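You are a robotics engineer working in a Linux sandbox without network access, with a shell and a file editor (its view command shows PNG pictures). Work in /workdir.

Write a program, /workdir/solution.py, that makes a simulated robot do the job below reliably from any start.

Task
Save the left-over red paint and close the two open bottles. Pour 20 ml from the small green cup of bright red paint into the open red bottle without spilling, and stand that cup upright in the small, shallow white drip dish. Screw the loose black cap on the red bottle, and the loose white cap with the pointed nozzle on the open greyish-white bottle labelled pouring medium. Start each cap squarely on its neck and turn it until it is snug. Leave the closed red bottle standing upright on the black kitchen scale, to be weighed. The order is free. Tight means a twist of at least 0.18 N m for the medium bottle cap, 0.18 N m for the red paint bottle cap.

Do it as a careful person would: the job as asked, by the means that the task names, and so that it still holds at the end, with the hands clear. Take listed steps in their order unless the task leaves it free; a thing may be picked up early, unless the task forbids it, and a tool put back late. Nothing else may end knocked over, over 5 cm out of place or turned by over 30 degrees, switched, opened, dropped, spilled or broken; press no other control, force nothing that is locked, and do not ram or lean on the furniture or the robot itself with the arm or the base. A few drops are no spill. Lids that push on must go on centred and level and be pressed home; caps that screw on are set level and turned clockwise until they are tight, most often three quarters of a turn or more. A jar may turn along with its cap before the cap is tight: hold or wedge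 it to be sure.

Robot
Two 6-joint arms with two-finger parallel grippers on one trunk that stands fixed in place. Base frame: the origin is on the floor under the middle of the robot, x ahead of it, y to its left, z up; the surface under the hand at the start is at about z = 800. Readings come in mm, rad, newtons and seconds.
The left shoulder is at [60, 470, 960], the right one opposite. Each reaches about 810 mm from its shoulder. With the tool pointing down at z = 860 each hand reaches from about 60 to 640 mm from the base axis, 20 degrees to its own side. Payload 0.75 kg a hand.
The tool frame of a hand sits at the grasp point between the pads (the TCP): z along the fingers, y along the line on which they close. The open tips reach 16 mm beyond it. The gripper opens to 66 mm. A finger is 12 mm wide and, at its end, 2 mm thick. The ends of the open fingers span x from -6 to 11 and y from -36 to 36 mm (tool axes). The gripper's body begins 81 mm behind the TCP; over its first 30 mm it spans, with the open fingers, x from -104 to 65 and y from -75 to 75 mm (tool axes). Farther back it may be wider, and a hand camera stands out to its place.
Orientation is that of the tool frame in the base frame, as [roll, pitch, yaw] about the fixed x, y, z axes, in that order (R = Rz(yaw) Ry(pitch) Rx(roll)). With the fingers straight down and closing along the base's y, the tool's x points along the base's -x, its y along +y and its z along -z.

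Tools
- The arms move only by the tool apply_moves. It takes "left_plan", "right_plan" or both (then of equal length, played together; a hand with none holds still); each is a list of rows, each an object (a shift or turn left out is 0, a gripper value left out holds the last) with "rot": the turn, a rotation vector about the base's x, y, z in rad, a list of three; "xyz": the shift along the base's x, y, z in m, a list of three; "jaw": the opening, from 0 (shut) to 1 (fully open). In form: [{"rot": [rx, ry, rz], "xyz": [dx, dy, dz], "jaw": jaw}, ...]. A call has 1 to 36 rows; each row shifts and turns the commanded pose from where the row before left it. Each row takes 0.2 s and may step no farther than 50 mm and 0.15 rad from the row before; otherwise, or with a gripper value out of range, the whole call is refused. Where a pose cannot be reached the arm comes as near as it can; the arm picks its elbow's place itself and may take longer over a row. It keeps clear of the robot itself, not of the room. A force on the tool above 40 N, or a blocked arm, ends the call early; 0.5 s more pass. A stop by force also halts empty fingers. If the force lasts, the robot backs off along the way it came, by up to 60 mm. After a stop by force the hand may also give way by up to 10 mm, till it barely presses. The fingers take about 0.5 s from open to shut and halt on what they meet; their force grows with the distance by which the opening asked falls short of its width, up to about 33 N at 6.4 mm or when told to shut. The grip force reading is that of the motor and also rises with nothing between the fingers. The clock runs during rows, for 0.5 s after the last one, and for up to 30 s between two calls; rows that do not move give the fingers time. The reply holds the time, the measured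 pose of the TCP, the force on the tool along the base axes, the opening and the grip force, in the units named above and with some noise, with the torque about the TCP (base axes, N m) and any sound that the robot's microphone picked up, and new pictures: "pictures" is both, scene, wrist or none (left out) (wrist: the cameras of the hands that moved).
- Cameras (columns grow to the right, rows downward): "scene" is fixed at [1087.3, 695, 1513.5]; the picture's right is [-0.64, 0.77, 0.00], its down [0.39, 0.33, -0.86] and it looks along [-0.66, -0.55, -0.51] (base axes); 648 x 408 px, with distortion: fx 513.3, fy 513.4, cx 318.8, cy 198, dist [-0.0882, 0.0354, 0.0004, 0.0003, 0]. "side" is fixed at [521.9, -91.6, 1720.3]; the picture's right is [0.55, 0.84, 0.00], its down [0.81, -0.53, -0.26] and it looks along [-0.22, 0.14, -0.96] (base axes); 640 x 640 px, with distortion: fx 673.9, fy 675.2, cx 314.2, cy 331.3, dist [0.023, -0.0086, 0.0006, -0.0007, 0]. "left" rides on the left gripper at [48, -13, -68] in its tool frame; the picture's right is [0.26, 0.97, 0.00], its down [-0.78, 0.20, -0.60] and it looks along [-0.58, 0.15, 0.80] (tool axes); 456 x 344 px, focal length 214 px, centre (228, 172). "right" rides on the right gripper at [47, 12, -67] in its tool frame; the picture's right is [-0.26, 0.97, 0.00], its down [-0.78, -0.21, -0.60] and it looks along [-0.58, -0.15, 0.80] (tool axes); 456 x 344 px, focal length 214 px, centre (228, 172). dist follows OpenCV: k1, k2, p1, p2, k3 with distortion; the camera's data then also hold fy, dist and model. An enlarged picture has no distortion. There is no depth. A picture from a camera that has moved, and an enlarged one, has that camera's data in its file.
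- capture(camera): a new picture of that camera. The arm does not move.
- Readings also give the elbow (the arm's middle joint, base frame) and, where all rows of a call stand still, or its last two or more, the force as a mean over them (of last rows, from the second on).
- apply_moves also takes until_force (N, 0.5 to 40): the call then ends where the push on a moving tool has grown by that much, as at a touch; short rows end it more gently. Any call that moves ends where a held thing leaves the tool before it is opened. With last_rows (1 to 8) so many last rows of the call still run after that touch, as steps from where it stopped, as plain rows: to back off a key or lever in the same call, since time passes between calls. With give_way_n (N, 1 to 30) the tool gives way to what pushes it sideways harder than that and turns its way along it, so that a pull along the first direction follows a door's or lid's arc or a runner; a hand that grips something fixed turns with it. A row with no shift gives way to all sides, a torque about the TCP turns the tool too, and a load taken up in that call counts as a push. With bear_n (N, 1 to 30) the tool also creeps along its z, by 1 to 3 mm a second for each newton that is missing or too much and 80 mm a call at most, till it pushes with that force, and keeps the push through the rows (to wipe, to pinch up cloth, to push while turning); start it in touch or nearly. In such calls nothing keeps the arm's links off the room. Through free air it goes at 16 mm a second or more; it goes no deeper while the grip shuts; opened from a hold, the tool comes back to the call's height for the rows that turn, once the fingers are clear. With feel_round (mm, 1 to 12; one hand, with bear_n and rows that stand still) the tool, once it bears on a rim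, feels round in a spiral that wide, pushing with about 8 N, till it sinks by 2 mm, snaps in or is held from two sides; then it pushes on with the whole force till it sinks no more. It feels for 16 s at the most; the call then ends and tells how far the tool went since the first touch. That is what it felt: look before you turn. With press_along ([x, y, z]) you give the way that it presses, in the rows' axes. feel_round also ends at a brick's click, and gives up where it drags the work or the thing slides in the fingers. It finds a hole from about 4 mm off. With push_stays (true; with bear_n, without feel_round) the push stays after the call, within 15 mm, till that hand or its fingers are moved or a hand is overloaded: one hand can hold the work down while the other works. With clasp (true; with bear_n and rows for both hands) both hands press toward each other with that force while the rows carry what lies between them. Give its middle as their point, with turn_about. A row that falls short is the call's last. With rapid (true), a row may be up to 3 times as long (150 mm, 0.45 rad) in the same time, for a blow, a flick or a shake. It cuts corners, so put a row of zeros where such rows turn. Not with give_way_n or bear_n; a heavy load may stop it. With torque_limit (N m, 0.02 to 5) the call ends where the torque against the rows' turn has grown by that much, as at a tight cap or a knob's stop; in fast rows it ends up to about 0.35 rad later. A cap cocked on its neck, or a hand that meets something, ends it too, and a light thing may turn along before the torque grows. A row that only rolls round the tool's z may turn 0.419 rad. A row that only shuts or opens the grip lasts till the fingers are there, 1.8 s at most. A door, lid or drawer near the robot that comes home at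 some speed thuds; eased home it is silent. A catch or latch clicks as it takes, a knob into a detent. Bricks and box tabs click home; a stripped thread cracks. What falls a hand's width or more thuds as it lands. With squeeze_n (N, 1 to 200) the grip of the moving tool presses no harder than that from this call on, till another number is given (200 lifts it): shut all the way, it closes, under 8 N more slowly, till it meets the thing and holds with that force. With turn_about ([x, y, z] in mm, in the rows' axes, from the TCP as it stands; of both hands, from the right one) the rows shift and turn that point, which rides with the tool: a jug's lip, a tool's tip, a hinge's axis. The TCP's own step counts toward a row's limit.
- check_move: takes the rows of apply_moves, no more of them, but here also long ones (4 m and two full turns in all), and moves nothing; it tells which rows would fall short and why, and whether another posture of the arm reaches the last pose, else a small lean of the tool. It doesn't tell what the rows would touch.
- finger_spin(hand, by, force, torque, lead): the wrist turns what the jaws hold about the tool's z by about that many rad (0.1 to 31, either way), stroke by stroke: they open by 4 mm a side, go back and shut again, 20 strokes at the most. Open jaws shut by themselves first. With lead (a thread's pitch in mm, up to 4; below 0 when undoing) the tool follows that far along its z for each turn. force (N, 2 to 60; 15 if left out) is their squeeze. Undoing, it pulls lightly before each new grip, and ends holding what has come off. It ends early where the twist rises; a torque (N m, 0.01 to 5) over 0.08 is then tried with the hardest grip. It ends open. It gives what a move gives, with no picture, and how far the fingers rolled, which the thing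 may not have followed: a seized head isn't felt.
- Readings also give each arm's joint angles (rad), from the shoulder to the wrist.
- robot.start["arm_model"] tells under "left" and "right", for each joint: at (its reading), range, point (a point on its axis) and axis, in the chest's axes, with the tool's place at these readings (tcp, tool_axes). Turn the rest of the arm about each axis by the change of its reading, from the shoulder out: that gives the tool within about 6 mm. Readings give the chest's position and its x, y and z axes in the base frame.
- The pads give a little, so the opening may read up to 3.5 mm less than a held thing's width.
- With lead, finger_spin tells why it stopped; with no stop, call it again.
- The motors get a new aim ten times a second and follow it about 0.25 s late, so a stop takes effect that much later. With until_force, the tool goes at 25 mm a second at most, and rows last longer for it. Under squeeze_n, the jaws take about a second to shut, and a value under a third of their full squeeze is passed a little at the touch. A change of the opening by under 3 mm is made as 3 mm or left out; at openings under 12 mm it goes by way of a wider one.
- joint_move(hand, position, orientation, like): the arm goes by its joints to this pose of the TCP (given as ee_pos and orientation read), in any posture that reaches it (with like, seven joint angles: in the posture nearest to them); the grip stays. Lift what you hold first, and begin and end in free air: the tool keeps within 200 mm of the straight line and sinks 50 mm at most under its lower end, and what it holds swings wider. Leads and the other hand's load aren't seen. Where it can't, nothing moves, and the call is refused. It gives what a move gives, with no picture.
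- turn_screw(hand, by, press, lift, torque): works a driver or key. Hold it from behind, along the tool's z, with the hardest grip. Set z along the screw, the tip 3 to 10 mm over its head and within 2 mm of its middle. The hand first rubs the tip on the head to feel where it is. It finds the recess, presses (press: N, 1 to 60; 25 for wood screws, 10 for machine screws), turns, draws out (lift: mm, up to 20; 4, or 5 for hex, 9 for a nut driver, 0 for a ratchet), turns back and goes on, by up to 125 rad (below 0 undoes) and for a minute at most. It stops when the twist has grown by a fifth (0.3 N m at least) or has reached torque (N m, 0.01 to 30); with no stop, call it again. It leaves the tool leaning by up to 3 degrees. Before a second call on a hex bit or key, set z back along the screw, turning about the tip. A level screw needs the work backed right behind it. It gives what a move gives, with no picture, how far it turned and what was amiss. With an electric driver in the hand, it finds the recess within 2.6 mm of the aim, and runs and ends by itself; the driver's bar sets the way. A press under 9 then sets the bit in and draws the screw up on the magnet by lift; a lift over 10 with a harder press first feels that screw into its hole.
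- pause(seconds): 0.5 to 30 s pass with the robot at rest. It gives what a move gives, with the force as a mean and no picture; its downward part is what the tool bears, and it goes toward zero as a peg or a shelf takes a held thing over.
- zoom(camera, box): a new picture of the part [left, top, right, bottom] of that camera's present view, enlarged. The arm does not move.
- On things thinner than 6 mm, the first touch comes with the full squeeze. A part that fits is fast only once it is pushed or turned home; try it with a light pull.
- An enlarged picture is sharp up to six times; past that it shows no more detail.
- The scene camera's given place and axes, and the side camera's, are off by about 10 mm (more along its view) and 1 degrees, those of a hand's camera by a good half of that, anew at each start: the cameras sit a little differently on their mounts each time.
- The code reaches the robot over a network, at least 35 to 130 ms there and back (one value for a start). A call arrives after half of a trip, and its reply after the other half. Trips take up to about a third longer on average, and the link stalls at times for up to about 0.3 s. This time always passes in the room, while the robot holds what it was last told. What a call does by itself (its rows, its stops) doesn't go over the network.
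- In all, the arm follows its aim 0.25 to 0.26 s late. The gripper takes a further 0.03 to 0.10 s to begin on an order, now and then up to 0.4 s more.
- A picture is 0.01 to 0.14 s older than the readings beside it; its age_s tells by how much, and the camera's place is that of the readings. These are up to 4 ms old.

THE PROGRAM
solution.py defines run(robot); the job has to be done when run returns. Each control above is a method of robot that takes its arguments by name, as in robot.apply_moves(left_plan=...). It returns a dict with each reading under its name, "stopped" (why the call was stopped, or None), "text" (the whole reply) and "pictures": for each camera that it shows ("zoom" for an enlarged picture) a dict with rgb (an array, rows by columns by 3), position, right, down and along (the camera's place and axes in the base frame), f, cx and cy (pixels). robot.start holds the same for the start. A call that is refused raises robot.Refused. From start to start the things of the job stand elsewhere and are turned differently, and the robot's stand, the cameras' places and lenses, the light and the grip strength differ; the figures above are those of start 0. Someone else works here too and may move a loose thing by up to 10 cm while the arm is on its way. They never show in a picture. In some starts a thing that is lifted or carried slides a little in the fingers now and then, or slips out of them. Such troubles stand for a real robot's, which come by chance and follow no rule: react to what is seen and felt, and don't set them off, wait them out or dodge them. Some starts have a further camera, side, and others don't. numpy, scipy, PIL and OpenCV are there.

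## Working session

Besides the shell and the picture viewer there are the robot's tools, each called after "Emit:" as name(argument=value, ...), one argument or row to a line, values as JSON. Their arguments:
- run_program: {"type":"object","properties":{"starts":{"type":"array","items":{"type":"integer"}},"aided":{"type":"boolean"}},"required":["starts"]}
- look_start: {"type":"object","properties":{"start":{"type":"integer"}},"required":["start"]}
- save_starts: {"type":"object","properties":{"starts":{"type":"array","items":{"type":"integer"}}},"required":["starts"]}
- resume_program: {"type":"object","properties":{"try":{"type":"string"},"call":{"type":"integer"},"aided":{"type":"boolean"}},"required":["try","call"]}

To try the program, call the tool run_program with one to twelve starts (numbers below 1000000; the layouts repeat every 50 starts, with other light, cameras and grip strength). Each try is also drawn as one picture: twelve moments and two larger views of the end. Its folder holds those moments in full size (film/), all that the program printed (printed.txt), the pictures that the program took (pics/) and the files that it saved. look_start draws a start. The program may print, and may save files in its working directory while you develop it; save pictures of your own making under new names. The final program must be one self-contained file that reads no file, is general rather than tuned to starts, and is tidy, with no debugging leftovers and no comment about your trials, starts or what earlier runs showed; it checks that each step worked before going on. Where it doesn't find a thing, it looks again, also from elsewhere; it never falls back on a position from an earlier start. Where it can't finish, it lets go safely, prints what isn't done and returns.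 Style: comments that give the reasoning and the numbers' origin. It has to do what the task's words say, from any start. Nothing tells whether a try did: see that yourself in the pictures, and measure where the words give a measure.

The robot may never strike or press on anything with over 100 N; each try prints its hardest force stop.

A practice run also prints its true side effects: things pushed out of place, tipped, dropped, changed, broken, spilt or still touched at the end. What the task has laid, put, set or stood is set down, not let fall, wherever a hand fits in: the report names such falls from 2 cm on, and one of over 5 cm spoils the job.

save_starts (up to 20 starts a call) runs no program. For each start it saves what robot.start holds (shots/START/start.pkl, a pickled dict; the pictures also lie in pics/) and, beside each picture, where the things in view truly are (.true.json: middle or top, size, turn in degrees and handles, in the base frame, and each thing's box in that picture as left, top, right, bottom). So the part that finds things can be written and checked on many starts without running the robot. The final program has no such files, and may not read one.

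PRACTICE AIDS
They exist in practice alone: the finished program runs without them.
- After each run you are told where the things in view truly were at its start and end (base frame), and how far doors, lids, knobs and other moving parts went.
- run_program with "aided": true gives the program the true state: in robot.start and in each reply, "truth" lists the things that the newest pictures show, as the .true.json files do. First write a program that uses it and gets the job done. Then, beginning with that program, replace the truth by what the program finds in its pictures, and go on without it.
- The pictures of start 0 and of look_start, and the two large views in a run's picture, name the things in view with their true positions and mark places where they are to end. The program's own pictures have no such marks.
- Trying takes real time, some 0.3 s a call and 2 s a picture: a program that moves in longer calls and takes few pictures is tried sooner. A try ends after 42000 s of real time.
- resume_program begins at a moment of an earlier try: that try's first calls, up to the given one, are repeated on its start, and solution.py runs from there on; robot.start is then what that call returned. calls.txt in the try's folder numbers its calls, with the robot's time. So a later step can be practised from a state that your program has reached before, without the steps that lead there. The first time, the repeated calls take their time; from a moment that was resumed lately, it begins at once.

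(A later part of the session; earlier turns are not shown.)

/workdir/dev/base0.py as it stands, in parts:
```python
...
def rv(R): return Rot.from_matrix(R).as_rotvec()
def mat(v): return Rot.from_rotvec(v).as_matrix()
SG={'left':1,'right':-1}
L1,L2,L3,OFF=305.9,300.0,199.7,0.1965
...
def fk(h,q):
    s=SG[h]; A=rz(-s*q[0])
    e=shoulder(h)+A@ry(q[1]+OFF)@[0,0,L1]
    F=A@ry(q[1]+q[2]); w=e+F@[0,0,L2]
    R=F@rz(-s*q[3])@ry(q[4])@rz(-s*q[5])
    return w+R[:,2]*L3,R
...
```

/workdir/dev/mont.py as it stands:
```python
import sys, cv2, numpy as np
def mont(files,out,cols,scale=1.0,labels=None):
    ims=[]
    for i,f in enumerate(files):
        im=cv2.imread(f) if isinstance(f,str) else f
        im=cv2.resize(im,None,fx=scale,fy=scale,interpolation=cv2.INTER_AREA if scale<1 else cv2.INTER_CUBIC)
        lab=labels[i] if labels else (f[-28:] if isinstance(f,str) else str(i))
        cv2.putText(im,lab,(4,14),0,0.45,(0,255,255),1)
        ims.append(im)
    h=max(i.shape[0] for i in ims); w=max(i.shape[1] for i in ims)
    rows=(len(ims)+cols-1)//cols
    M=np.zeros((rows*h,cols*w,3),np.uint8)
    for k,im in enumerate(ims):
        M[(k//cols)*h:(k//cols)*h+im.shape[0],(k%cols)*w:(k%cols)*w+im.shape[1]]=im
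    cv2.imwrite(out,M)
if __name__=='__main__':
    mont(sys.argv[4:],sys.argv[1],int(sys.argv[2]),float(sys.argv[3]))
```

```bash
cd /workdir; python3 -c "import matplotlib; print(matplotlib.__version__)"; cat > dev/an1.py <<'E'
import sys; sys.path.insert(0,'dev')
from base0 import *
np.set_printoptions(suppress=True,precision=1,linewidth=170,sign=' ',floatmode='fixed')
def jac(h,q):
    p,R=fk(h,q); J=np.zeros((6,6))
    for j in range(6):
        d=np.zeros(6); d[j]=1e-5; p2,R2=fk(h,q+d); J[:3,j]=(p2-p)/1e-5/1000; J[3:,j]=rv(R2@R.T)/1e-5
    return J
for run in ('008_start21','008_start3'):
    L=pickle.load(open(f'runs/{run}/log.pkl','rb'))
    prev=None
    for i,l in enumerate(L[:48] if run.endswith('21') else L[:5]):
        tau=jac('left',l['q']).T@np.r_[l['F'],l['T']]
        print(l['tag'],'dc',(l['qc']-L[0]['qc'])*1000,'lag',(l['qc']-l['q'])*1000,'tau',np.array2string(tau,precision=2))
    for j in range(6):
        A=np.array([[(jac('left',l['q']).T@np.r_[l['F'],l['T']])[j],1] for l in L]); y=np.array([(l['qc']-l['q'])[j] for l in L])*1000
        c=np.linalg.lstsq(A,y,rcond=None)[0]; print(j,c,np.std(y-A@c), 'range',y.min(),y.max())
E
python3 dev/an1.py
```

```text
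go dc [ 0.0  0.0  0.0  0.0  0.0  0.0] lag [ 10.1 -22.3  -1.1 -21.0 -13.0   9.0] tau [ 0.02 -1.14 -6.35 -0.02 -4.51  0.04]
wait dc [ 0.0  0.0  0.0  0.0  0.0  0.0] lag [ 10.1 -22.3  -3.1 -21.0 -13.0   9.0] tau [ 0.17 -1.06 -6.03  0.01 -4.25  0.05]
wait dc [ 0.0  0.0  0.0  0.0  0.0  0.0] lag [ 10.1 -20.3  -3.1 -21.0 -13.0   9.0] tau [ 0.01 -0.78 -5.42 -0.04 -3.96  0.03]
wait dc [ 0.0  0.0  0.0  0.0  0.0  0.0] lag [ 10.1 -20.3  -3.1 -21.0 -13.0   9.0] tau [ 0.04 -0.55 -4.88 -0.04 -3.61  0.04]
stair0 dc [ 3.0  3.0  4.0  5.0  5.0  5.0] lag [ 13.1 -16.3  -4.1 -16.0  -6.0  12.0] tau [-0.36  0.03 -3.42 -0.19 -3.19 -0.03]
stair0 dc [  6.0   6.0   8.0  10.0  10.0  10.0] lag [ 12.1 -13.3  -7.1 -18.0  -3.0  15.0] tau [-0.29 -1.20 -5.48 -0.15 -4.07 -0.01]
stair0 dc [  9.0   9.0  12.0  15.0  15.0  15.0] lag [ 12.1 -10.3  -5.1 -20.0  -5.0  12.0] tau [-0.29 -0.49 -3.44  0.03 -2.92  0.01]
stair0 dc [ 12.0  12.0  16.0  20.0  20.0  20.0] lag [ 11.1  -7.3  -4.1 -15.0  -4.0  13.0] tau [-0.57 -0.80 -3.29 -0.22 -2.64 -0.04]
stair0 dc [ 15.0  15.0  20.0  25.0  25.0  25.0] lag [ 13.1  -2.3  -7.1 -15.0   1.0  16.0] tau [-0.25 -1.45 -4.70 -0.15 -3.26  0.00]
stair0 dc [ 18.0  18.0  24.0  30.0  30.0  30.0] lag [ 12.1   0.7  -7.1 -17.0  -1.0   9.0] tau [-0.28 -1.40 -4.13 -0.19 -2.98 -0.03]
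stair0 dc [ 21.0  21.0  28.0  35.0  35.0  35.0] lag [ 13.1   3.7  -8.1 -19.0   1.0  11.0] tau [-0.46 -1.22 -3.18 -0.26 -2.15 -0.00]
stair0 dc [ 24.0  24.0  32.0  40.0  40.0  40.0] lag [ 11.1   6.7  -5.1 -14.0  -1.0   9.0] tau [-0.14 -1.21 -2.31 -0.01 -1.54 -0.01]
stair0 dc [ 21.0  21.0  28.0  35.0  35.0  35.0] lag [  8.1   3.7 -11.1 -19.0  -6.0   4.0] tau [ 0.24 -0.34 -0.99  0.15 -0.48  0.01]
stair0 dc [ 18.0  18.0  24.0  30.0  30.0  30.0] lag [ 10.1   0.7 -12.1 -17.0 -11.0   7.0] tau [ 0.25  2.02  3.40  0.12  1.99  0.01]
stair0 dc [ 15.0  15.0  20.0  25.0  25.0  25.0] lag [  9.1  -2.3 -16.1 -22.0 -13.0   4.0] tau [ 0.52  2.49  3.89  0.14  2.13 -0.01]
stair0 dc [ 12.0  12.0  16.0  20.0  20.0  20.0] lag [ 10.1  -5.3 -16.1 -20.0 -11.0  10.0] tau [ 0.40  2.58  3.90  0.13  2.02 -0.05]
stair0 dc [  9.0   9.0  12.0  15.0  15.0  15.0] lag [  8.1  -8.3 -15.1 -18.0 -14.0   8.0] tau [ 0.45  3.00  3.89  0.22  1.89 -0.00]
stair0 dc [  6.0   6.0   8.0  10.0  10.0  10.0] lag [  9.1 -11.3 -16.1 -18.0  -8.0   7.0] tau [ 0.32  2.04  1.93  0.24  0.78  0.01]
stair0 dc [ 3.0  3.0  4.0  5.0  5.0  5.0] lag [  9.1 -12.3 -13.1 -18.0 -12.0   5.0] tau [ 0.07  3.28  3.54 -0.02  1.41  0.06]
stair0 dc [ 0.0  0.0  0.0  0.0  0.0  0.0] lag [ 10.1 -15.3 -15.1 -17.0  -6.0   3.0] tau [ 0.16  1.87  0.16  0.20 -0.62  0.01]
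stair0 dc [-3.0 -3.0 -4.0 -5.0 -5.0 -5.0] lag [ 10.1 -18.3 -14.1 -19.0  -6.0   9.0] tau [ 0.32  2.71  2.26  0.07  0.31 -0.00]
stair0 dc [ -6.0  -6.0  -8.0 -10.0 -10.0 -10.0] lag [  9.1 -19.3 -14.1 -19.0  -9.0   6.0] tau [ 0.26  2.46  0.67  0.26 -0.49  0.03]
stair0 dc [ -9.0  -9.0 -12.0 -15.0 -15.0 -15.0] lag [  9.1 -22.3  -8.1 -18.0 -14.0   4.0] tau [ 0.23  3.56  3.18  0.25  0.74  0.03]
stair0 dc [-12.0 -12.0 -16.0 -20.0 -20.0 -20.0] lag [ 10.1 -25.3 -10.1 -20.0 -16.0  11.0] tau [ 0.11  3.32  2.36  0.18  0.40  0.04]
stair0 dc [-15.0 -15.0 -20.0 -25.0 -25.0 -25.0] lag [  9.1 -21.3 -12.1 -22.0 -14.0  10.0] tau [ 0.33  2.54  0.34  0.29 -0.81  0.04]
stair0 dc [-18.0 -18.0 -24.0 -30.0 -30.0 -30.0] lag [  9.1 -23.3 -14.1 -25.0 -10.0   8.0] tau [ 0.41  2.84  1.04  0.27 -0.35 -0.01]
stair0 dc [-21.0 -21.0 -28.0 -35.0 -35.0 -35.0] lag [ 11.1 -20.3 -15.1 -25.0 -10.0  16.0] tau [ 0.34  3.04  1.44  0.23 -0.22 -0.03]
stair0 dc [-24.0 -24.0 -32.0 -40.0 -40.0 -40.0] lag [ 12.1 -20.3 -14.1 -24.0  -6.0  14.0] tau [ 0.24  2.13  0.27  0.22 -0.92 -0.03]
stair0 dc [-21.0 -21.0 -28.0 -35.0 -35.0 -35.0] lag [ 13.1 -17.3 -10.1 -19.0  -1.0  19.0] tau [-0.33  1.29 -1.22 -0.26 -1.81 -0.03]
stair0 dc [-18.0 -18.0 -24.0 -30.0 -30.0 -30.0] lag [ 14.1 -12.3  -6.1 -20.0  -7.0  12.0] tau [-0.24  1.01 -0.78 -0.25 -1.50 -0.04]
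stair0 dc [-15.0 -15.0 -20.0 -25.0 -25.0 -25.0] lag [ 10.1  -9.3  -3.1 -15.0  -3.0  10.0] tau [-0.27 -1.28 -4.59 -0.18 -3.31  0.01]
stair0 dc [-12.0 -12.0 -16.0 -20.0 -20.0 -20.0] lag [ 13.1  -6.3  -3.1 -18.0  -4.0  15.0] tau [-0.16 -1.54 -4.41 -0.18 -3.18 -0.03]
stair0 dc [ -9.0  -9.0 -12.0 -15.0 -15.0 -15.0] lag [ 13.1  -3.3  -6.1 -18.0  -2.0  16.0] tau [-0.31 -1.57 -4.16 -0.09 -2.96 -0.06]
stair0 dc [ -6.0  -6.0  -8.0 -10.0 -10.0 -10.0] lag [ 12.1  -0.3  -4.1 -20.0  -8.0  11.0] tau [-0.20  0.09 -0.60 -0.06 -0.71 -0.06]
stair0 dc [-3.0 -3.0 -4.0 -5.0 -5.0 -5.0] lag [ 12.1   2.7  -0.1 -15.0  -6.0  12.0] tau [-0.19 -1.29 -2.10 -0.05 -1.30 -0.06]
stair0 dc [ 0.0  0.0  0.0  0.0  0.0  0.0] lag [ 11.1   5.7  -1.1 -16.0  -6.0  14.0] tau [-0.26 -1.51 -2.24 -0.23 -1.23 -0.02]
rand0 dc [  6.6 -11.1 -29.4 -38.7  25.1  33.0] lag [ 11.7  -5.3 -16.5 -21.7  -3.9  14.0] tau [-0.27  3.00  4.41  0.05  1.82 -0.01]
rand0 dc [  5.1  11.0   2.8  34.8  25.3 -39.8] lag [ 10.2  16.7  -0.3 -14.2  -5.7   7.2] tau [ 0.14 -2.52 -2.84 -0.02 -1.29 -0.05]
rand0 dc [ 17.2 -22.4  14.7 -25.9  29.1   3.3] lag [ 13.3 -16.7   1.6 -22.9  -7.0  12.3] tau [-0.26 -0.72 -4.68  0.00 -3.82 -0.02]
rand0 dc [ -9.6  -3.7 -30.2 -30.1  13.6  11.8] lag [ 10.5   2.0 -17.3 -21.1  -8.4  13.8] tau [ 0.22  2.66  4.19  0.20  2.38 -0.04]
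rand0 dc [ 5.5 -5.6 31.8 38.5 14.8 12.0] lag [ 11.6   0.1  -0.3 -15.5  -7.2   9.0] tau [-0.17 -1.58 -3.79 -0.09 -2.31 -0.01]
rand0 dc [  9.0  -5.3 -23.4  17.7   2.0 -15.2] lag [ 14.1   0.4 -15.5 -20.3 -11.0   7.8] tau [-0.15  2.59  4.27  0.01  2.49  0.02]
rand0 dc [ -0.7  18.7  27.8 -11.4   5.7 -14.3] lag [  9.4  15.4  -1.3 -20.4  -7.3   9.7] tau [ 0.14 -2.19 -2.18  0.10 -0.68 -0.01]
rand0 dc [  4.5  -7.8  -6.9  31.2 -21.8   9.9] lag [ 12.6 -11.1 -18.0 -12.8  -8.8  14.9] tau [-0.14  3.00  3.45 -0.33  1.57 -0.01]
rand0 dc [-20.0  16.0  18.4 -20.9  30.1 -35.3] lag [  7.1  12.7   0.3 -20.9  -7.9   4.7] tau [ 0.23 -1.90 -2.67  0.21 -1.37  0.04]
rand0 dc [ -7.9 -16.8  -3.2  23.7 -21.5 -35.8] lag [ 14.2 -20.1 -11.3 -16.3 -15.6   8.2] tau [-0.21  3.13  2.33 -0.27  0.35 -0.02]
rand0 dc [ -4.6 -14.5 -26.2   6.4 -16.1  13.8] lag [ 12.5 -15.8 -22.3 -19.6  -8.1  13.8] tau [-0.19  3.53  2.76 -0.02  0.73 -0.04]
rand0 dc [-14.4  21.2  -8.6 -31.6  10.3  34.2] lag [  7.7  15.9  -4.7 -19.6  -4.7  13.2] tau [ 0.19 -1.26 -0.20  0.16  0.22 -0.05]
0 [-4.1 15.1] 3.8885013899102905 range 7.137139970627704 23.51851706803898
1 [-3.2  1.4] 11.013900785151026 range -25.299713874617158 25.726920284763395
2 [-1.6 -5.5] 4.501020609349516 range -22.288442532173214 9.549800977478817
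3 [ -7.7 -30.0] 16.65299514414676 range -77.95561509056891 -12.77805183961661
4 [ -1.5 -18.3] 9.646906786955187 range -35.92024448452058 0.9890049162071257
5 [  9.3  28.6] 19.868472090674192 range 2.99999999999998 75.33398395631203
go dc [ 0.0  0.0  0.0  0.0  0.0  0.0] lag [  5.1  10.7  -1.1 -16.0 -10.0   2.0] tau [ 0.09 -2.37 -2.01  0.14 -0.18  0.07]
wait dc [ 0.0  0.0  0.0  0.0  0.0  0.0] lag [  6.1  10.7  -1.1 -16.0 -10.0   2.0] tau [ 0.04 -2.25 -1.90  0.09 -0.14  0.07]
wait dc [ 0.0  0.0  0.0  0.0  0.0  0.0] lag [  6.1  10.7  -3.1 -16.0  -8.0   2.0] tau [ 0.04 -2.18 -1.65  0.10  0.01  0.05]
wait dc [ 0.0  0.0  0.0  0.0  0.0  0.0] lag [  6.1  10.7  -3.1 -16.0  -8.0   2.0] tau [ 0.14 -1.90 -1.33  0.13  0.10  0.05]
stair0 dc [ 3.0  3.0  4.0  5.0  5.0  5.0] lag [  9.1  11.7  -2.1 -16.0  -3.0   7.0] tau [ 0.12 -2.20 -1.78 -0.05 -0.53 -0.03]
0 [-5.3 12.4] 3.65731280093718 range 3.24507606583313 22.172527040956847
1 [-4.1  1.0] 10.072047795329201 range -27.29971387461716 21.904834959322898
2 [-1.6 -4.6] 3.9831213310138684 range -20.125136278338786 8.278238953722816
3 [ -7.5 -26.8] 14.811384959721348 range -66.40182172910819 -10.999999999999996
4 [ -1.1 -16.3] 8.924277216290687 range -32.73805210046432 3.9890049162072394
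5 [-29.3  25.3] 18.6687598927899 range -1.7809199863881784 71.5727837656766Traceback (most recent call last):
  File "<string>", line 1, in <module>
    import matplotlib; print(matplotlib.__version__)
    ^^^^^^^^^^^^^^^^^
ModuleNotFoundError: No module named 'matplotlib'
```

```bash
cd /workdir; cat > dev/loc0.py <<'E'
import sys; sys.path.insert(0,'dev')
from base0 import *
from scipy.optimize import least_squares
class View:
    def __init__(s,p):
        s.rgb=p['rgb']; s.C=np.array(p['position'],float)
        u,_,vt=np.linalg.svd(np.array([p['right'],p['down'],p['along']]).T); s.R=u@vt
        s.f=np.array([p['f'],p.get('fy',p['f'])]); s.c=np.array([p['cx'],p['cy']])-0.5; s.k=np.array(p.get('dist',np.zeros(5)),float); s.p=p
    def proj(s,X):
        d=(np.asarray(X,float)-s.C)@s.R; z=np.maximum(d[...,2],1e-3); x,y=d[...,0]/z,d[...,1]/z
        if s.k.any():
            r=np.minimum(x*x+y*y,2); k=s.k; g=1+r*(k[0]+r*(k[1]+r*k[4]))
            x,y=x*g+2*k[2]*x*y+k[3]*(r+2*x*x),y*g+k[2]*(r+2*y*y)+2*k[3]*x*y
        return np.stack([x,y],-1)*s.f+s.c
    def ray(s,uv):
        n=(np.asarray(uv,float)-s.c)/s.f
        if s.k.any(): n=cv2.undistortPoints(n.reshape(-1,1,2),np.eye(3),s.k).reshape(n.shape)
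        return np.concatenate([n,np.ones(n.shape[:-1]+(1,))],-1)@s.R.T
    def on(s,uv,z=800):
        r=s.ray(uv); return s.C+r*((z-s.C[2])/r[...,2:])
X0,Y0=150,-550
G=np.stack(list(np.meshgrid(np.arange(X0,800.),np.arange(Y0,600.),indexing='ij'))+[np.full((650,1150),800.)],-1)
def ortho(v):
    uv=v.proj(G).astype(np.float32)
    return cv2.remap(v.rgb,uv[...,0],uv[...,1],cv2.INTER_LINEAR)
def feat(o,s1=1.5,s2=6):
    l=np.log(o.astype(np.float32)+8)
    ok=cv2.erode((o.max(2)>55).astype(np.uint8),np.ones((7,7))).astype(np.float32)
    f=np.stack([l.mean(2)*0.7,l[...,0]-l[...,1],l[...,2]-l[...,1]],-1)*ok[...,None]
    g=lambda s:cv2.GaussianBlur(f,None,s)/np.maximum(cv2.GaussianBlur(ok,None,s),1e-3)[...,None]
    b=(g(s1)-g(s2))*ok[...,None]
    return np.tanh(b/0.04),ok
if __name__=='__main__':
    L=pickle.load(open('runs/007_start21/log.pkl','rb'))
    ims=[]
    for i in (0,1,7,8):
        o=ortho(View(L[i])); f,ok=feat(o)
        ims.append(np.hstack([o[:,100:950],(128+127*f[:,100:950]).astype(np.uint8)]))
    cv2.imwrite('dev/m1.png',cv2.resize(np.vstack(ims)[...,::-1],None,fx=.7,fy=.7,interpolation=cv2.INTER_AREA))
E
python3 dev/loc0.py
```

```text
(no output)
```

View /workdir/dev/m1.png

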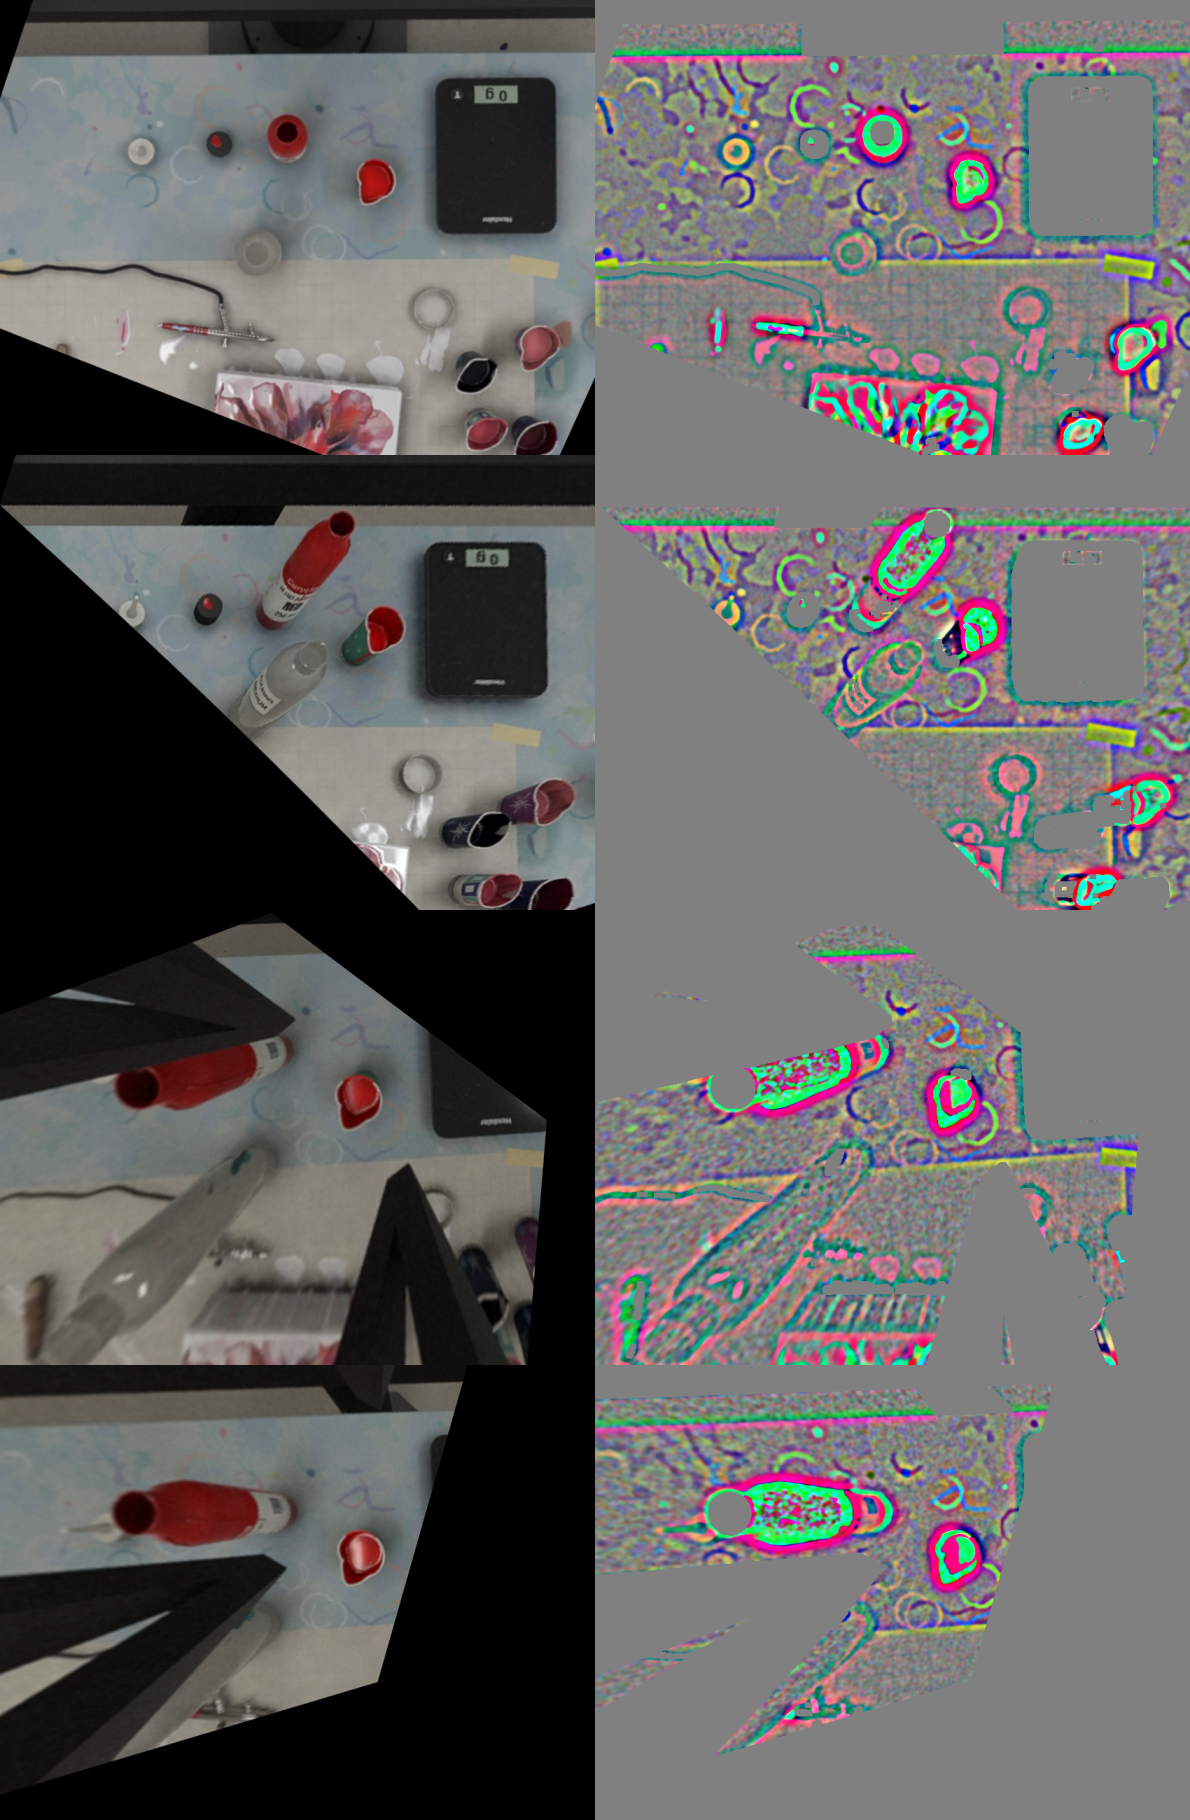

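```bash
cd /workdir; cat > dev/loc1.py <<'E'
import sys; sys.path.insert(0,'dev')
from loc0 import *
def texture(v,step=1):
    g=G[::step,::step]; uv=v.proj(g).astype(np.float32)
    dist=np.linalg.norm(g-v.C,axis=2); steep=(v.C[2]-800)/dist
    rgb=v.rgb.astype(np.float32)
    px=np.median((dist/v.f[0])[(uv[...,0]>0)&(uv[...,0]<rgb.shape[1])&(uv[...,1]>0)&(uv[...,1]<rgb.shape[0])])
    bright=np.percentile(rgb.mean(2),85)
    mx,mn=rgb.max(2),rgb.min(2)
    good=((rgb.mean(2)>0.45*bright)&(mn>0.5*mx)).astype(np.uint8)
    good=cv2.erode(good,np.ones((5,5))).astype(np.float32)
    if px<0.8*step: rgb=cv2.GaussianBlur(rgb,None,0.5*step/px)
    o=cv2.remap(rgb,uv[...,0],uv[...,1],cv2.INTER_LINEAR)
    ok=((cv2.remap(good,uv[...,0],uv[...,1],cv2.INTER_LINEAR)>0.99)&(steep>0.35)&(dist/v.f[0]/np.maximum(steep,.1)<5)&((g-v.C)@v.R[:,2]>10)).astype(np.float32)
    l=np.log(o+8)
    f=np.stack([l.mean(2)*0.7,l[...,0]-l[...,1],l[...,2]-l[...,1]],-1)*ok[...,None]
    gb=lambda s:cv2.GaussianBlur(f,None,s/step)/np.maximum(cv2.GaussianBlur(ok,None,s/step),1e-3)[...,None]
    b=np.tanh((gb(1.5 if step==1 else 2)-gb(6 if step==1 else 8))/0.03)*ok[...,None]
    return b.astype(np.float32),ok
def matches(a,oka,m,okm,step,half,reach):
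    h,r=half//step,reach//step; out=[]
    for i in range(h+r,a.shape[0]-h-r,h):
        for j in range(h+r,a.shape[1]-h-r,h):
            if oka[i-h:i+h+1,j-h:j+h+1].mean()<0.6 or okm[i-h:i+h+1,j-h:j+h+1].mean()<0.3: continue
            c=cv2.matchTemplate(m[i-h-r:i+h+r+1,j-h-r:j+h+r+1],a[i-h:i+h+1,j-h:j+h+1],cv2.TM_CCORR_NORMED)
            y,x=np.unravel_index(c.argmax(),c.shape)
            if c[y,x]<0.3 or min(x,y)<1 or max(x,y)>=2*r: continue
            w=c[y-1:y+2,x-1:x+2].astype(float)
            gr=np.array([w[2,1]-w[0,1],w[1,2]-w[1,0]])/2; xy=(w[2,2]+w[0,0]-w[0,2]-w[2,0])/4
            H=-np.array([[w[2,1]+w[0,1]-2*w[1,1],xy],[xy,w[1,2]+w[1,0]-2*w[1,1]]])
            e,V=np.linalg.eigh(H)
            if e[0]<=0: continue
            d=np.array([y-r,x-r])+np.clip(np.linalg.solve(H,gr),-1,1)
            W=(V*np.sqrt(e/(1.02-c[y,x])*60)).T/step
            p=G[i*step,j*step]; out.append((p,p+np.r_[d*step,0],W,c[y,x]))
    return out
def refit(v,C0,R0,ms,tol,sp=10,sr=0.06,ransac=False):
    P=np.array([m[0] for m in ms]); Q=np.array([m[1] for m in ms]); W=np.array([m[2] for m in ms])
    rays=(P-v.C)@v.R
    def hit(x):
        C=C0+x[:3]; r=rays@(mat(x[3:])@R0).T
        return (C+r*((800-C[2])/r[:,2:])-Q)[:,:2]
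    x=np.r_[v.C-C0,rv(v.R@R0.T)]; pr=np.r_[[1/sp]*3,[1/sr]*3]
    def jac(x):
        e=hit(x); return e,np.stack([(hit(x+d)-e)/d.sum() for d in np.diag([.1]*3+[1e-4]*3)],-1)
    if ransac:
        e,J=jac(x); rng=np.random.default_rng(0); best=-1
        for _ in range(300):
            k=rng.choice(len(P),min(3,len(P)),replace=False)
            A=np.vstack([J[k].reshape(-1,6),np.diag(pr)]); d=np.linalg.lstsq(A,-np.r_[e[k].ravel(),pr*x],rcond=None)[0]
            sc=np.exp(-((e+J@d)**2).sum(1)/(2*tol**2)).sum()-0.2*((pr*(x+d))**2).sum()
            if sc>best or best==-1: best,bd=sc,d
        x=x+bd
    for it in range(12):
        e,J=jac(x); ew=np.einsum('nij,nj->ni',W,e); Jw=W@J
        w=1/(1+(e**2).sum(1)/tol**2) if ransac else 1/(1+(ew**2).sum(1)/2**2)
        A=np.vstack([(Jw*w[:,None,None]).reshape(-1,6),np.diag(pr)])
        x=x+np.linalg.lstsq(A,-np.r_[(ew*w[:,None]).ravel(),pr*x],rcond=None)[0]
    v.C,v.R=C0+x[:3],mat(x[3:])@R0
    return (w>0.5).sum(),len(w),np.sqrt(np.diag(np.linalg.inv(A.T@A)))
def locate(v,maps):
    C0,R0=v.C.copy(),v.R.copy()
    for step,half,reach,tol,rs in ((2,24,44,3,True),(2,24,12,2,True),(1,18,4,1,False),(1,18,4,1,False)):
        ms=matches(*texture(v,step),*maps[step],step,half,reach)
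        if len(ms)<4: return None
        r=refit(v,C0,R0,ms,tol,ransac=rs)
    return r
def make_map(views):
    maps={}
    for step in (1,2):
        t=[texture(v,step) for v in views]; ok=sum(o for _,o in t)
        maps[step]=(sum(b for b,_ in t)/np.maximum(ok,1)[...,None],np.minimum(ok,1))
    return maps
if __name__=='__main__':
    np.set_printoptions(suppress=True,precision=1,linewidth=170,sign=' ',floatmode='fixed')
    L=pickle.load(open(sys.argv[1]+'/log.pkl','rb'))
    maps=make_map([View(p) for p in L if p['tag']=='tile'])
    for p in L:
        if p['tag'] not in('pose','map'): continue
        v=View(p); C0,R0=v.C.copy(),v.R.copy(); t=time.time(); r=locate(v,maps)
        if r is None: print('fail'); continue
        h=p['cam']; q=np.delete(p['read'].get(h+'_joint angles',np.zeros(7)),2)
        print(h,np.array2string(q,precision=2),'dC',v.C-C0,'dR',np.degrees(rv(v.R@R0.T)),r[:2],'sd',r[2][:3],np.degrees(r[2][3:]),'%.1fs'%(time.time()-t))
E
python3 dev/loc1.py runs/007_start21
```

```text
side [ 0.00  0.00  0.00  0.00  0.00  0.00] dC [-0.6  0.3 -0.2] dR [-0.0 -0.0 -0.0] (np.int64(924), 1359) sd [ 0.2  0.1  0.0] [ 0.0  0.0  0.0] 3.2s
scene [ 0.00  0.00  0.00  0.00  0.00  0.00] dC [-6.2 15.4  0.8] dR [ 0.3  0.7  0.2] (np.int64(371), 617) sd [ 0.1  0.1  0.1] [ 0.0  0.0  0.0] 1.8s
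left [ 0.83  0.28  1.06  0.00  1.80 -0.00] dC [ 6.4  3.4 -7.8] dR [ 2.0 -1.6 -2.2] (np.int64(282), 442) sd [ 0.2  0.1  0.1] [ 0.0  0.0  0.0] 1.5s
left [ 0.90  0.40  1.12  0.00  1.62  0.00] dC [ 6.3  2.6 -8.5] dR [ 1.9 -1.8 -2.5] (np.int64(234), 345) sd [ 0.1  0.1  0.1] [ 0.0  0.0  0.0] 1.2s
left [ 0.90  0.40  1.12  0.01  1.63 -1.21] dC [-0.6 -5.1 -6.7] dR [ 1.6 -1.1 -2.6] (np.int64(209), 306) sd [ 0.2  0.1  0.1] [ 0.0  0.0  0.0] 1.1s
left [ 0.90  0.39  1.13  0.00  1.62  1.20] dC [ 3.1 12.7 -9.7] dR [ 2.6 -1.6 -2.5] (np.int64(213), 346) sd [ 0.1  0.1  0.1] [ 0.0  0.0  0.0] 1.1s
left [ 0.91  0.39  1.12 -0.00  1.62 -2.60] dC [-7.5  1.9 -9.6] dR [ 2.1  0.2 -2.6] (np.int64(107), 145) sd [ 0.4  0.2  0.3] [ 0.0  0.1  0.0] 0.7s
left [ 0.68  0.31  1.44  0.00  1.89 -0.00] dC [ 2.7  8.3 -9.2] dR [ 1.3 -0.5 -2.9] (np.int64(198), 289) sd [ 0.1  0.1  0.1] [ 0.0  0.0  0.0] 0.9s
left [ 0.57  0.41  1.41  0.00  1.63 -0.00] dC [ 3.8  8.0 -8.9] dR [ 1.8 -0.5 -3.2] (np.int64(161), 251) sd [ 0.1  0.1  0.1] [ 0.0  0.0  0.0] 0.9s
left [ 0.51  0.39  1.57  0.00  1.18  0.00] dC [ 4.8  6.9 -8.3] dR [ 2.5 -1.0 -3.5] (np.int64(101), 187) sd [ 0.1  0.2  0.1] [ 0.0  0.0  0.0] 0.8s
left [ 0.57  0.52  0.96  0.00  1.67  0.00] dC [ 5.5  5.9 -8.2] dR [ 2.4 -1.1 -2.5] (np.int64(158), 287) sd [ 0.2  0.1  0.1] [ 0.0  0.0  0.0] 1.0s
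left [ 0.45  0.07  2.13  0.00  0.95  0.00] dC [ 4.7  8.6 -7.8] dR [ 2.1 -0.5 -4.1] (np.int64(75), 136) sd [ 0.1  0.1  0.1] [ 0.0  0.0  0.0] 0.7s
left [ 0.60  0.57  0.90  0.00  1.18 -0.01] dC [ 9.2  3.7 -5.4] dR [ 3.2 -1.7 -2.0] (np.int64(52), 122) sd [ 0.6  0.3  0.5] [ 0.0  0.1  0.0] 0.7s
left [ 0.60  0.56  0.90 -0.00  1.18 -2.60] dC [-7.6 -4.9 -9.3] dR [ 3.2 -0.6 -2.4] (np.int64(249), 431) sd [ 0.1  0.1  0.1] [ 0.0  0.0  0.0] 1.4s
left [ 0.89  0.09  1.64 -0.01  0.50 -2.80] dC [ -8.8  -7.2 -10.1] dR [ 3.6 -2.1 -2.5] (np.int64(315), 464) sd [ 0.1  0.1  0.1] [ 0.0  0.0  0.0] 1.5s
left [ 0.94  0.16  1.70 -0.03  0.09 -2.77] dC [ -9.3 -10.7  -9.2] dR [ 3.6 -2.5 -2.3] (np.int64(246), 398) sd [ 0.1  0.1  0.1] [ 0.0  0.0  0.0] 1.4s
left [ 0.83  0.28  1.07  0.00  1.80 -0.00] dC [ 6.5  3.1 -8.0] dR [ 2.0 -1.6 -2.2] (np.int64(293), 455) sd [ 0.1  0.1  0.1] [ 0.0  0.0  0.0] 1.5s
right [ 0.83  0.28  1.07  0.00  1.79  0.00] dC [-10.2   6.5  -5.1] dR [ 2.5  2.1 -1.7] (np.int64(330), 452) sd [ 0.1  0.1  0.1] [ 0.0  0.0  0.0] 1.6s
right [ 0.91  0.40  1.11  0.00  1.63 -0.00] dC [-11.0   6.3  -5.2] dR [ 2.3  2.3 -2.2] (np.int64(264), 395) sd [ 0.1  0.1  0.1] [ 0.0  0.0  0.0] 1.4s
right [ 0.91  0.40  1.12  0.00  1.63  1.20] dC [ 0.2  8.9 -3.4] dR [ 2.2  2.0 -2.3] (np.int64(292), 416) sd [ 0.1  0.0  0.0] [ 0.0  0.0  0.0] 1.4s
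right [ 0.91  0.39  1.12 -0.00  1.62 -1.20] dC [-12.5  -5.1  -8.0] dR [ 2.2  2.6 -2.2] (np.int64(179), 243) sd [ 0.1  0.1  0.1] [ 0.0  0.0  0.0] 0.9s
right [ 0.91  0.39  1.13  0.00  1.62  2.60] dC [ 6.6 -2.5 -5.4] dR [ 1.9  2.1 -2.3] (np.int64(179), 278) sd [ 0.1  0.1  0.1] [ 0.0  0.0  0.0] 1.0s
right [ 0.69  0.31  1.44 -0.00  1.89 -0.00] dC [-11.8   5.7  -4.9] dR [ 2.1  1.1 -2.7] (np.int64(234), 330) sd [ 0.1  0.1  0.0] [ 0.0  0.0  0.0] 1.1s
right [ 0.57  0.39  1.35  0.00  1.71  0.00] dC [-9.6  8.4 -5.7] dR [ 2.5  1.1 -2.8] (np.int64(249), 357) sd [ 0.1  0.1  0.0] [ 0.0  0.0  0.0] 1.2s
right [ 0.51  0.36  1.53 -0.00  1.25 -0.00] dC [-6.5 10.8 -5.7] dR [ 2.9  1.3 -3.3] (np.int64(151), 212) sd [ 0.1  0.1  0.0] [ 0.0  0.0  0.0] 0.8s
right [ 0.57  0.53  0.95  0.00  1.67  0.00] dC [-7.0  9.1 -5.5] dR [ 3.0  1.5 -2.1] (np.int64(188), 288) sd [ 0.1  0.1  0.1] [ 0.0  0.0  0.0] 1.1s
right [ 0.45  0.02  2.09  0.00  1.03  0.00] dC [-6.4 11.9 -6.5] dR [ 2.8  0.8 -3.8] (np.int64(160), 234) sd [ 0.0  0.1  0.0] [ 0.0  0.0  0.0] 0.9s
right [ 0.59  0.57  0.89  0.01  1.19 -0.01] dC [-1.8 10.6 -2.9] dR [ 3.7  2.5 -1.8] (np.int64(67), 143) sd [ 0.4  0.2  0.3] [ 0.0  0.1  0.0] 0.8s
right [ 0.60  0.56  0.89  0.00  1.18  2.60] dC [10.7 -5.0 -2.9] dR [ 3.2  2.0 -2.0] (np.int64(313), 445) sd [ 0.1  0.1  0.0] [ 0.0  0.0  0.0] 1.4s
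right [ 0.89  0.09  1.64  0.01  0.51  2.80] dC [13.9 -4.4 -1.3] dR [ 2.8  3.3 -2.3] (np.int64(340), 514) sd [ 0.1  0.1  0.0] [ 0.0  0.0  0.0] 1.5s
right [ 0.94  0.16  1.70 -0.03  0.09  2.83] dC [16.9 -5.2  1.5] dR [ 2.8  3.6 -2.2] (np.int64(274), 396) sd [ 0.1  0.1  0.1] [ 0.0  0.0  0.0] 1.3s
right [ 0.84  0.28  1.07 -0.00  1.80  0.00] dC [-10.2   6.6  -5.5] dR [ 2.5  2.0 -1.7] (np.int64(323), 462) sd [ 0.1  0.1  0.1] [ 0.0  0.0  0.0] 1.6s
```

```bash
cd /workdir; cat > dev/an2.py <<'E'
import sys; sys.path.insert(0,'dev')
from loc1 import *
import os
np.set_printoptions(suppress=True,precision=1,linewidth=170,sign=' ',floatmode='fixed')
def load(run):
    f=run+'/loc.pkl'
    if not os.path.exists(f):
        L=pickle.load(open(run+'/log.pkl','rb')); maps=make_map([View(p) for p in L if p['tag']=='tile']); D=[]
        for p in L:
            if p['tag']!='pose': continue
            v=View(p); C0,R0=v.C.copy(),v.R.copy(); r=locate(v,maps); h=p['cam']
            if r is None or r[0]<40: continue
            D.append(dict(h=h,C0=C0,R0=R0,C=v.C,R=v.R,n=r[0],q=np.delete(p['read'][h+'_joint angles'],2),p=np.array(p['read'][h+'_ee_pos']),T=Rot.from_euler('xyz',p['read'][h+'_orientation']).as_matrix(),read=p['read']))
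        pickle.dump(D,open(f,'wb'))
    return pickle.load(open(f,'rb'))
def jac(h,q):
    p,R=fk(h,q); J=np.zeros((6,6))
    for j in range(6):
        d=np.zeros(6); d[j]=1e-5; p2,R2=fk(h,q+d); J[:3,j]=(p2-p)/1e-5; J[3:,j]=rv(R2@R.T)/1e-5
    return J
def sk(v): return np.array([[0,-v[2],v[1]],[v[2],0,-v[0]],[-v[1],v[0],0]])
if __name__=='__main__':
  D=load(sys.argv[1])
  for h in SG:
    A=[];y=[]
    for d in D:
        if d['h']!=h: continue
        print(h, (d['T'].T@(d['C0']-d['p'])), np.array2string(rv(d['T'].T@d['R0']),precision=4)) if not A else 0
        J=jac(h,d['q']); arm=d['C0']-d['p']; X=np.eye(6); X[:3,3:]=-sk(arm)
        mount=np.zeros((6,6)); mount[:3,:3]=d['T']; mount[3:,3:]=d['T']
        world=np.eye(6); world[:3,3:]=-sk(d['C0']-[400,0,800])
        q=d['q']; 
        g=[J[:,1]*np.sin(q[1]+OFF),J[:,1]*np.sin(q[1]+q[2]),J[:,2]*np.sin(q[1]+q[2]),J[:,4]*J[2,4]/200]
        a=np.hstack([X@J[:,:5],mount,X@np.array(g).T,world[:,[0,1,2,3,4]],np.r_[d['C0']-[400,0,800],0,0,0][:,None]])
        w=np.r_[1,1,1,200,200,200][:,None]
        A.append(a*w); y.append(np.r_[d['C']-d['C0'],rv(d['R']@d['R0'].T)*200])
    A=np.vstack(A); y=np.concatenate(y)
    sig=np.r_[[.05]*5,[6]*3,[.01]*3,[.03]*4,[15]*3,[.005]*2,.015]
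    for name,use in (('all',np.ones(len(sig))),('nosag',np.r_[[1]*11,[1e-6]*4,[1]*6])):
        s=sig*use
        x=np.linalg.lstsq(np.vstack([A/0.5,np.diag(1/s)]),np.r_[y/0.5,np.zeros(len(s))],rcond=None)[0]
        res=(y-A@x).reshape(-1,6)
        print(name,'joints',np.degrees(x[:5]),'mount',x[5:8],np.degrees(x[8:11]),'sag',np.degrees(x[11:15]),'world',x[15:18],np.degrees(x[18:20]),x[20]*100)
        print(' rms',np.sqrt((res**2).mean(0))*np.r_[1,1,1,.2865,.2865,.2865])
        if name=='all': print(res*np.r_[1,1,1,.2865,.2865,.2865])
E
python3 dev/an2.py runs/007_start21
```

```text
left [ 47.5 -13.5 -68.2] [-0.5424 -0.4190  1.2629]
all joints [ 0.3 -0.3  0.0 -2.3  0.9] mount [-6.8  5.8  7.3] [-0.3 -0.7  2.4] sag [-0.0  0.1  0.2  0.3] world [-2.9  1.0 -2.7] [ 0.1  0.2] 0.19223863245619854
 rms [ 0.8  0.4  0.5  0.1  0.2  0.0]
[[-0.3  0.2  0.2 -0.0 -0.0 -0.0]
 [-0.6 -0.3 -0.3 -0.0 -0.1  0.0]
 [-0.4 -0.8 -0.1  0.2 -0.1 -0.0]
 [ 0.3  0.6  0.9 -0.2  0.1  0.0]
 [ 2.7  0.7 -1.5 -0.1  0.5 -0.0]
 [ 0.0  0.8  0.1 -0.1 -0.0  0.0]
 [ 0.4  0.2  0.2 -0.0  0.1  0.0]
 [-0.4 -0.5 -0.1  0.1 -0.1  0.0]
 [-0.2  0.2  0.2  0.0 -0.1  0.0]
 [ 0.1  0.0  0.1 -0.0  0.1 -0.0]
 [ 0.7 -0.1  0.1 -0.0  0.1 -0.0]
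 [-0.9  0.0  0.1  0.1 -0.2  0.0]
 [-0.7 -0.3  0.2  0.1 -0.1  0.1]
 [-0.5 -0.5 -0.2 -0.0  0.0 -0.0]
 [-0.2 -0.2  0.1  0.0 -0.0  0.0]]
nosag joints [ 0.3 -0.1  0.2 -2.2  0.8] mount [-6.8  5.8  7.8] [-0.3 -0.6  2.4] sag [ 0.0  0.0  0.0  0.0] world [-3.0  1.6 -1.5] [ 0.1  0.1] 0.11664205479543133
 rms [ 0.8  0.4  0.5  0.1  0.2  0.0]
right [ 46.9  12.4 -68.1] [-0.4475 -0.5805  1.7587]
all joints [-0.6 -0.9 -0.3  3.0  0.0] mount [-1.3  9.6  8.4] [-0.2 -0.2  1.8] sag [ 0.2  0.3  0.8 -0.1] world [ 0.6  1.2  0.2] [ 0.2 -0.1] 0.4684229598404065
 rms [ 0.5  0.3  0.4  0.1  0.1  0.0]
[[-0.1 -0.0  0.2  0.1 -0.1 -0.0]
 [-0.5 -0.3  0.2  0.1 -0.1 -0.0]
 [-0.5  0.1 -0.1  0.0 -0.1 -0.0]
 [ 0.0 -0.5  0.2  0.1  0.0  0.0]
 [ 0.1  0.3 -0.4  0.0 -0.0 -0.0]
 [-0.2  0.2  0.7  0.0 -0.1  0.1]
 [-0.2  0.4  0.1 -0.1 -0.0  0.0]
 [ 0.1  0.2  0.3 -0.0  0.1  0.0]
 [-0.4  0.1 -0.1  0.0 -0.1 -0.0]
 [ 0.1  0.1  0.2 -0.0  0.0  0.1]
 [ 1.7 -0.6  0.7  0.1  0.3 -0.0]
 [-0.1 -0.0 -0.9  0.0 -0.1 -0.0]
 [ 0.2  0.3 -0.3  0.1 -0.0  0.1]
 [-0.2 -0.3 -0.5  0.1 -0.0  0.1]
 [-0.1  0.2 -0.2  0.1 -0.1 -0.0]]
nosag joints [-0.5 -0.2  0.3  3.0 -0.0] mount [-1.2  9.7  8.4] [-0.2 -0.2  1.9] sag [ 0.0  0.0  0.0 -0.0] world [ 0.0 -0.0  1.2] [ 0.2 -0.1] 0.32114183591743817
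 rms [ 0.5  0.3  0.5  0.0  0.1  0.0]
```

```bash
cd /workdir; cat > dev/t.py <<'E'
import sys; sys.path.insert(0,'dev')
from loc1 import *
from mont import mont
L=pickle.load(open('runs/007_start21/log.pkl','rb'))
ims=[];lab=[]
for h in SG:
    P=[p for p in L if p['cam']==h]
    for p in (P[0],P[-1],P[-2]):
        im=(255*(p['rgb']/255.)**0.55).astype(np.uint8)[...,::-1].copy(); ims.append(im); lab.append(h+p['tag']+str(p['read'][h+'_finger_gap']))
mont(ims,'dev/m1.png',3,1.4,lab)
E
python3 dev/t.py
```

```text
(no output)
```

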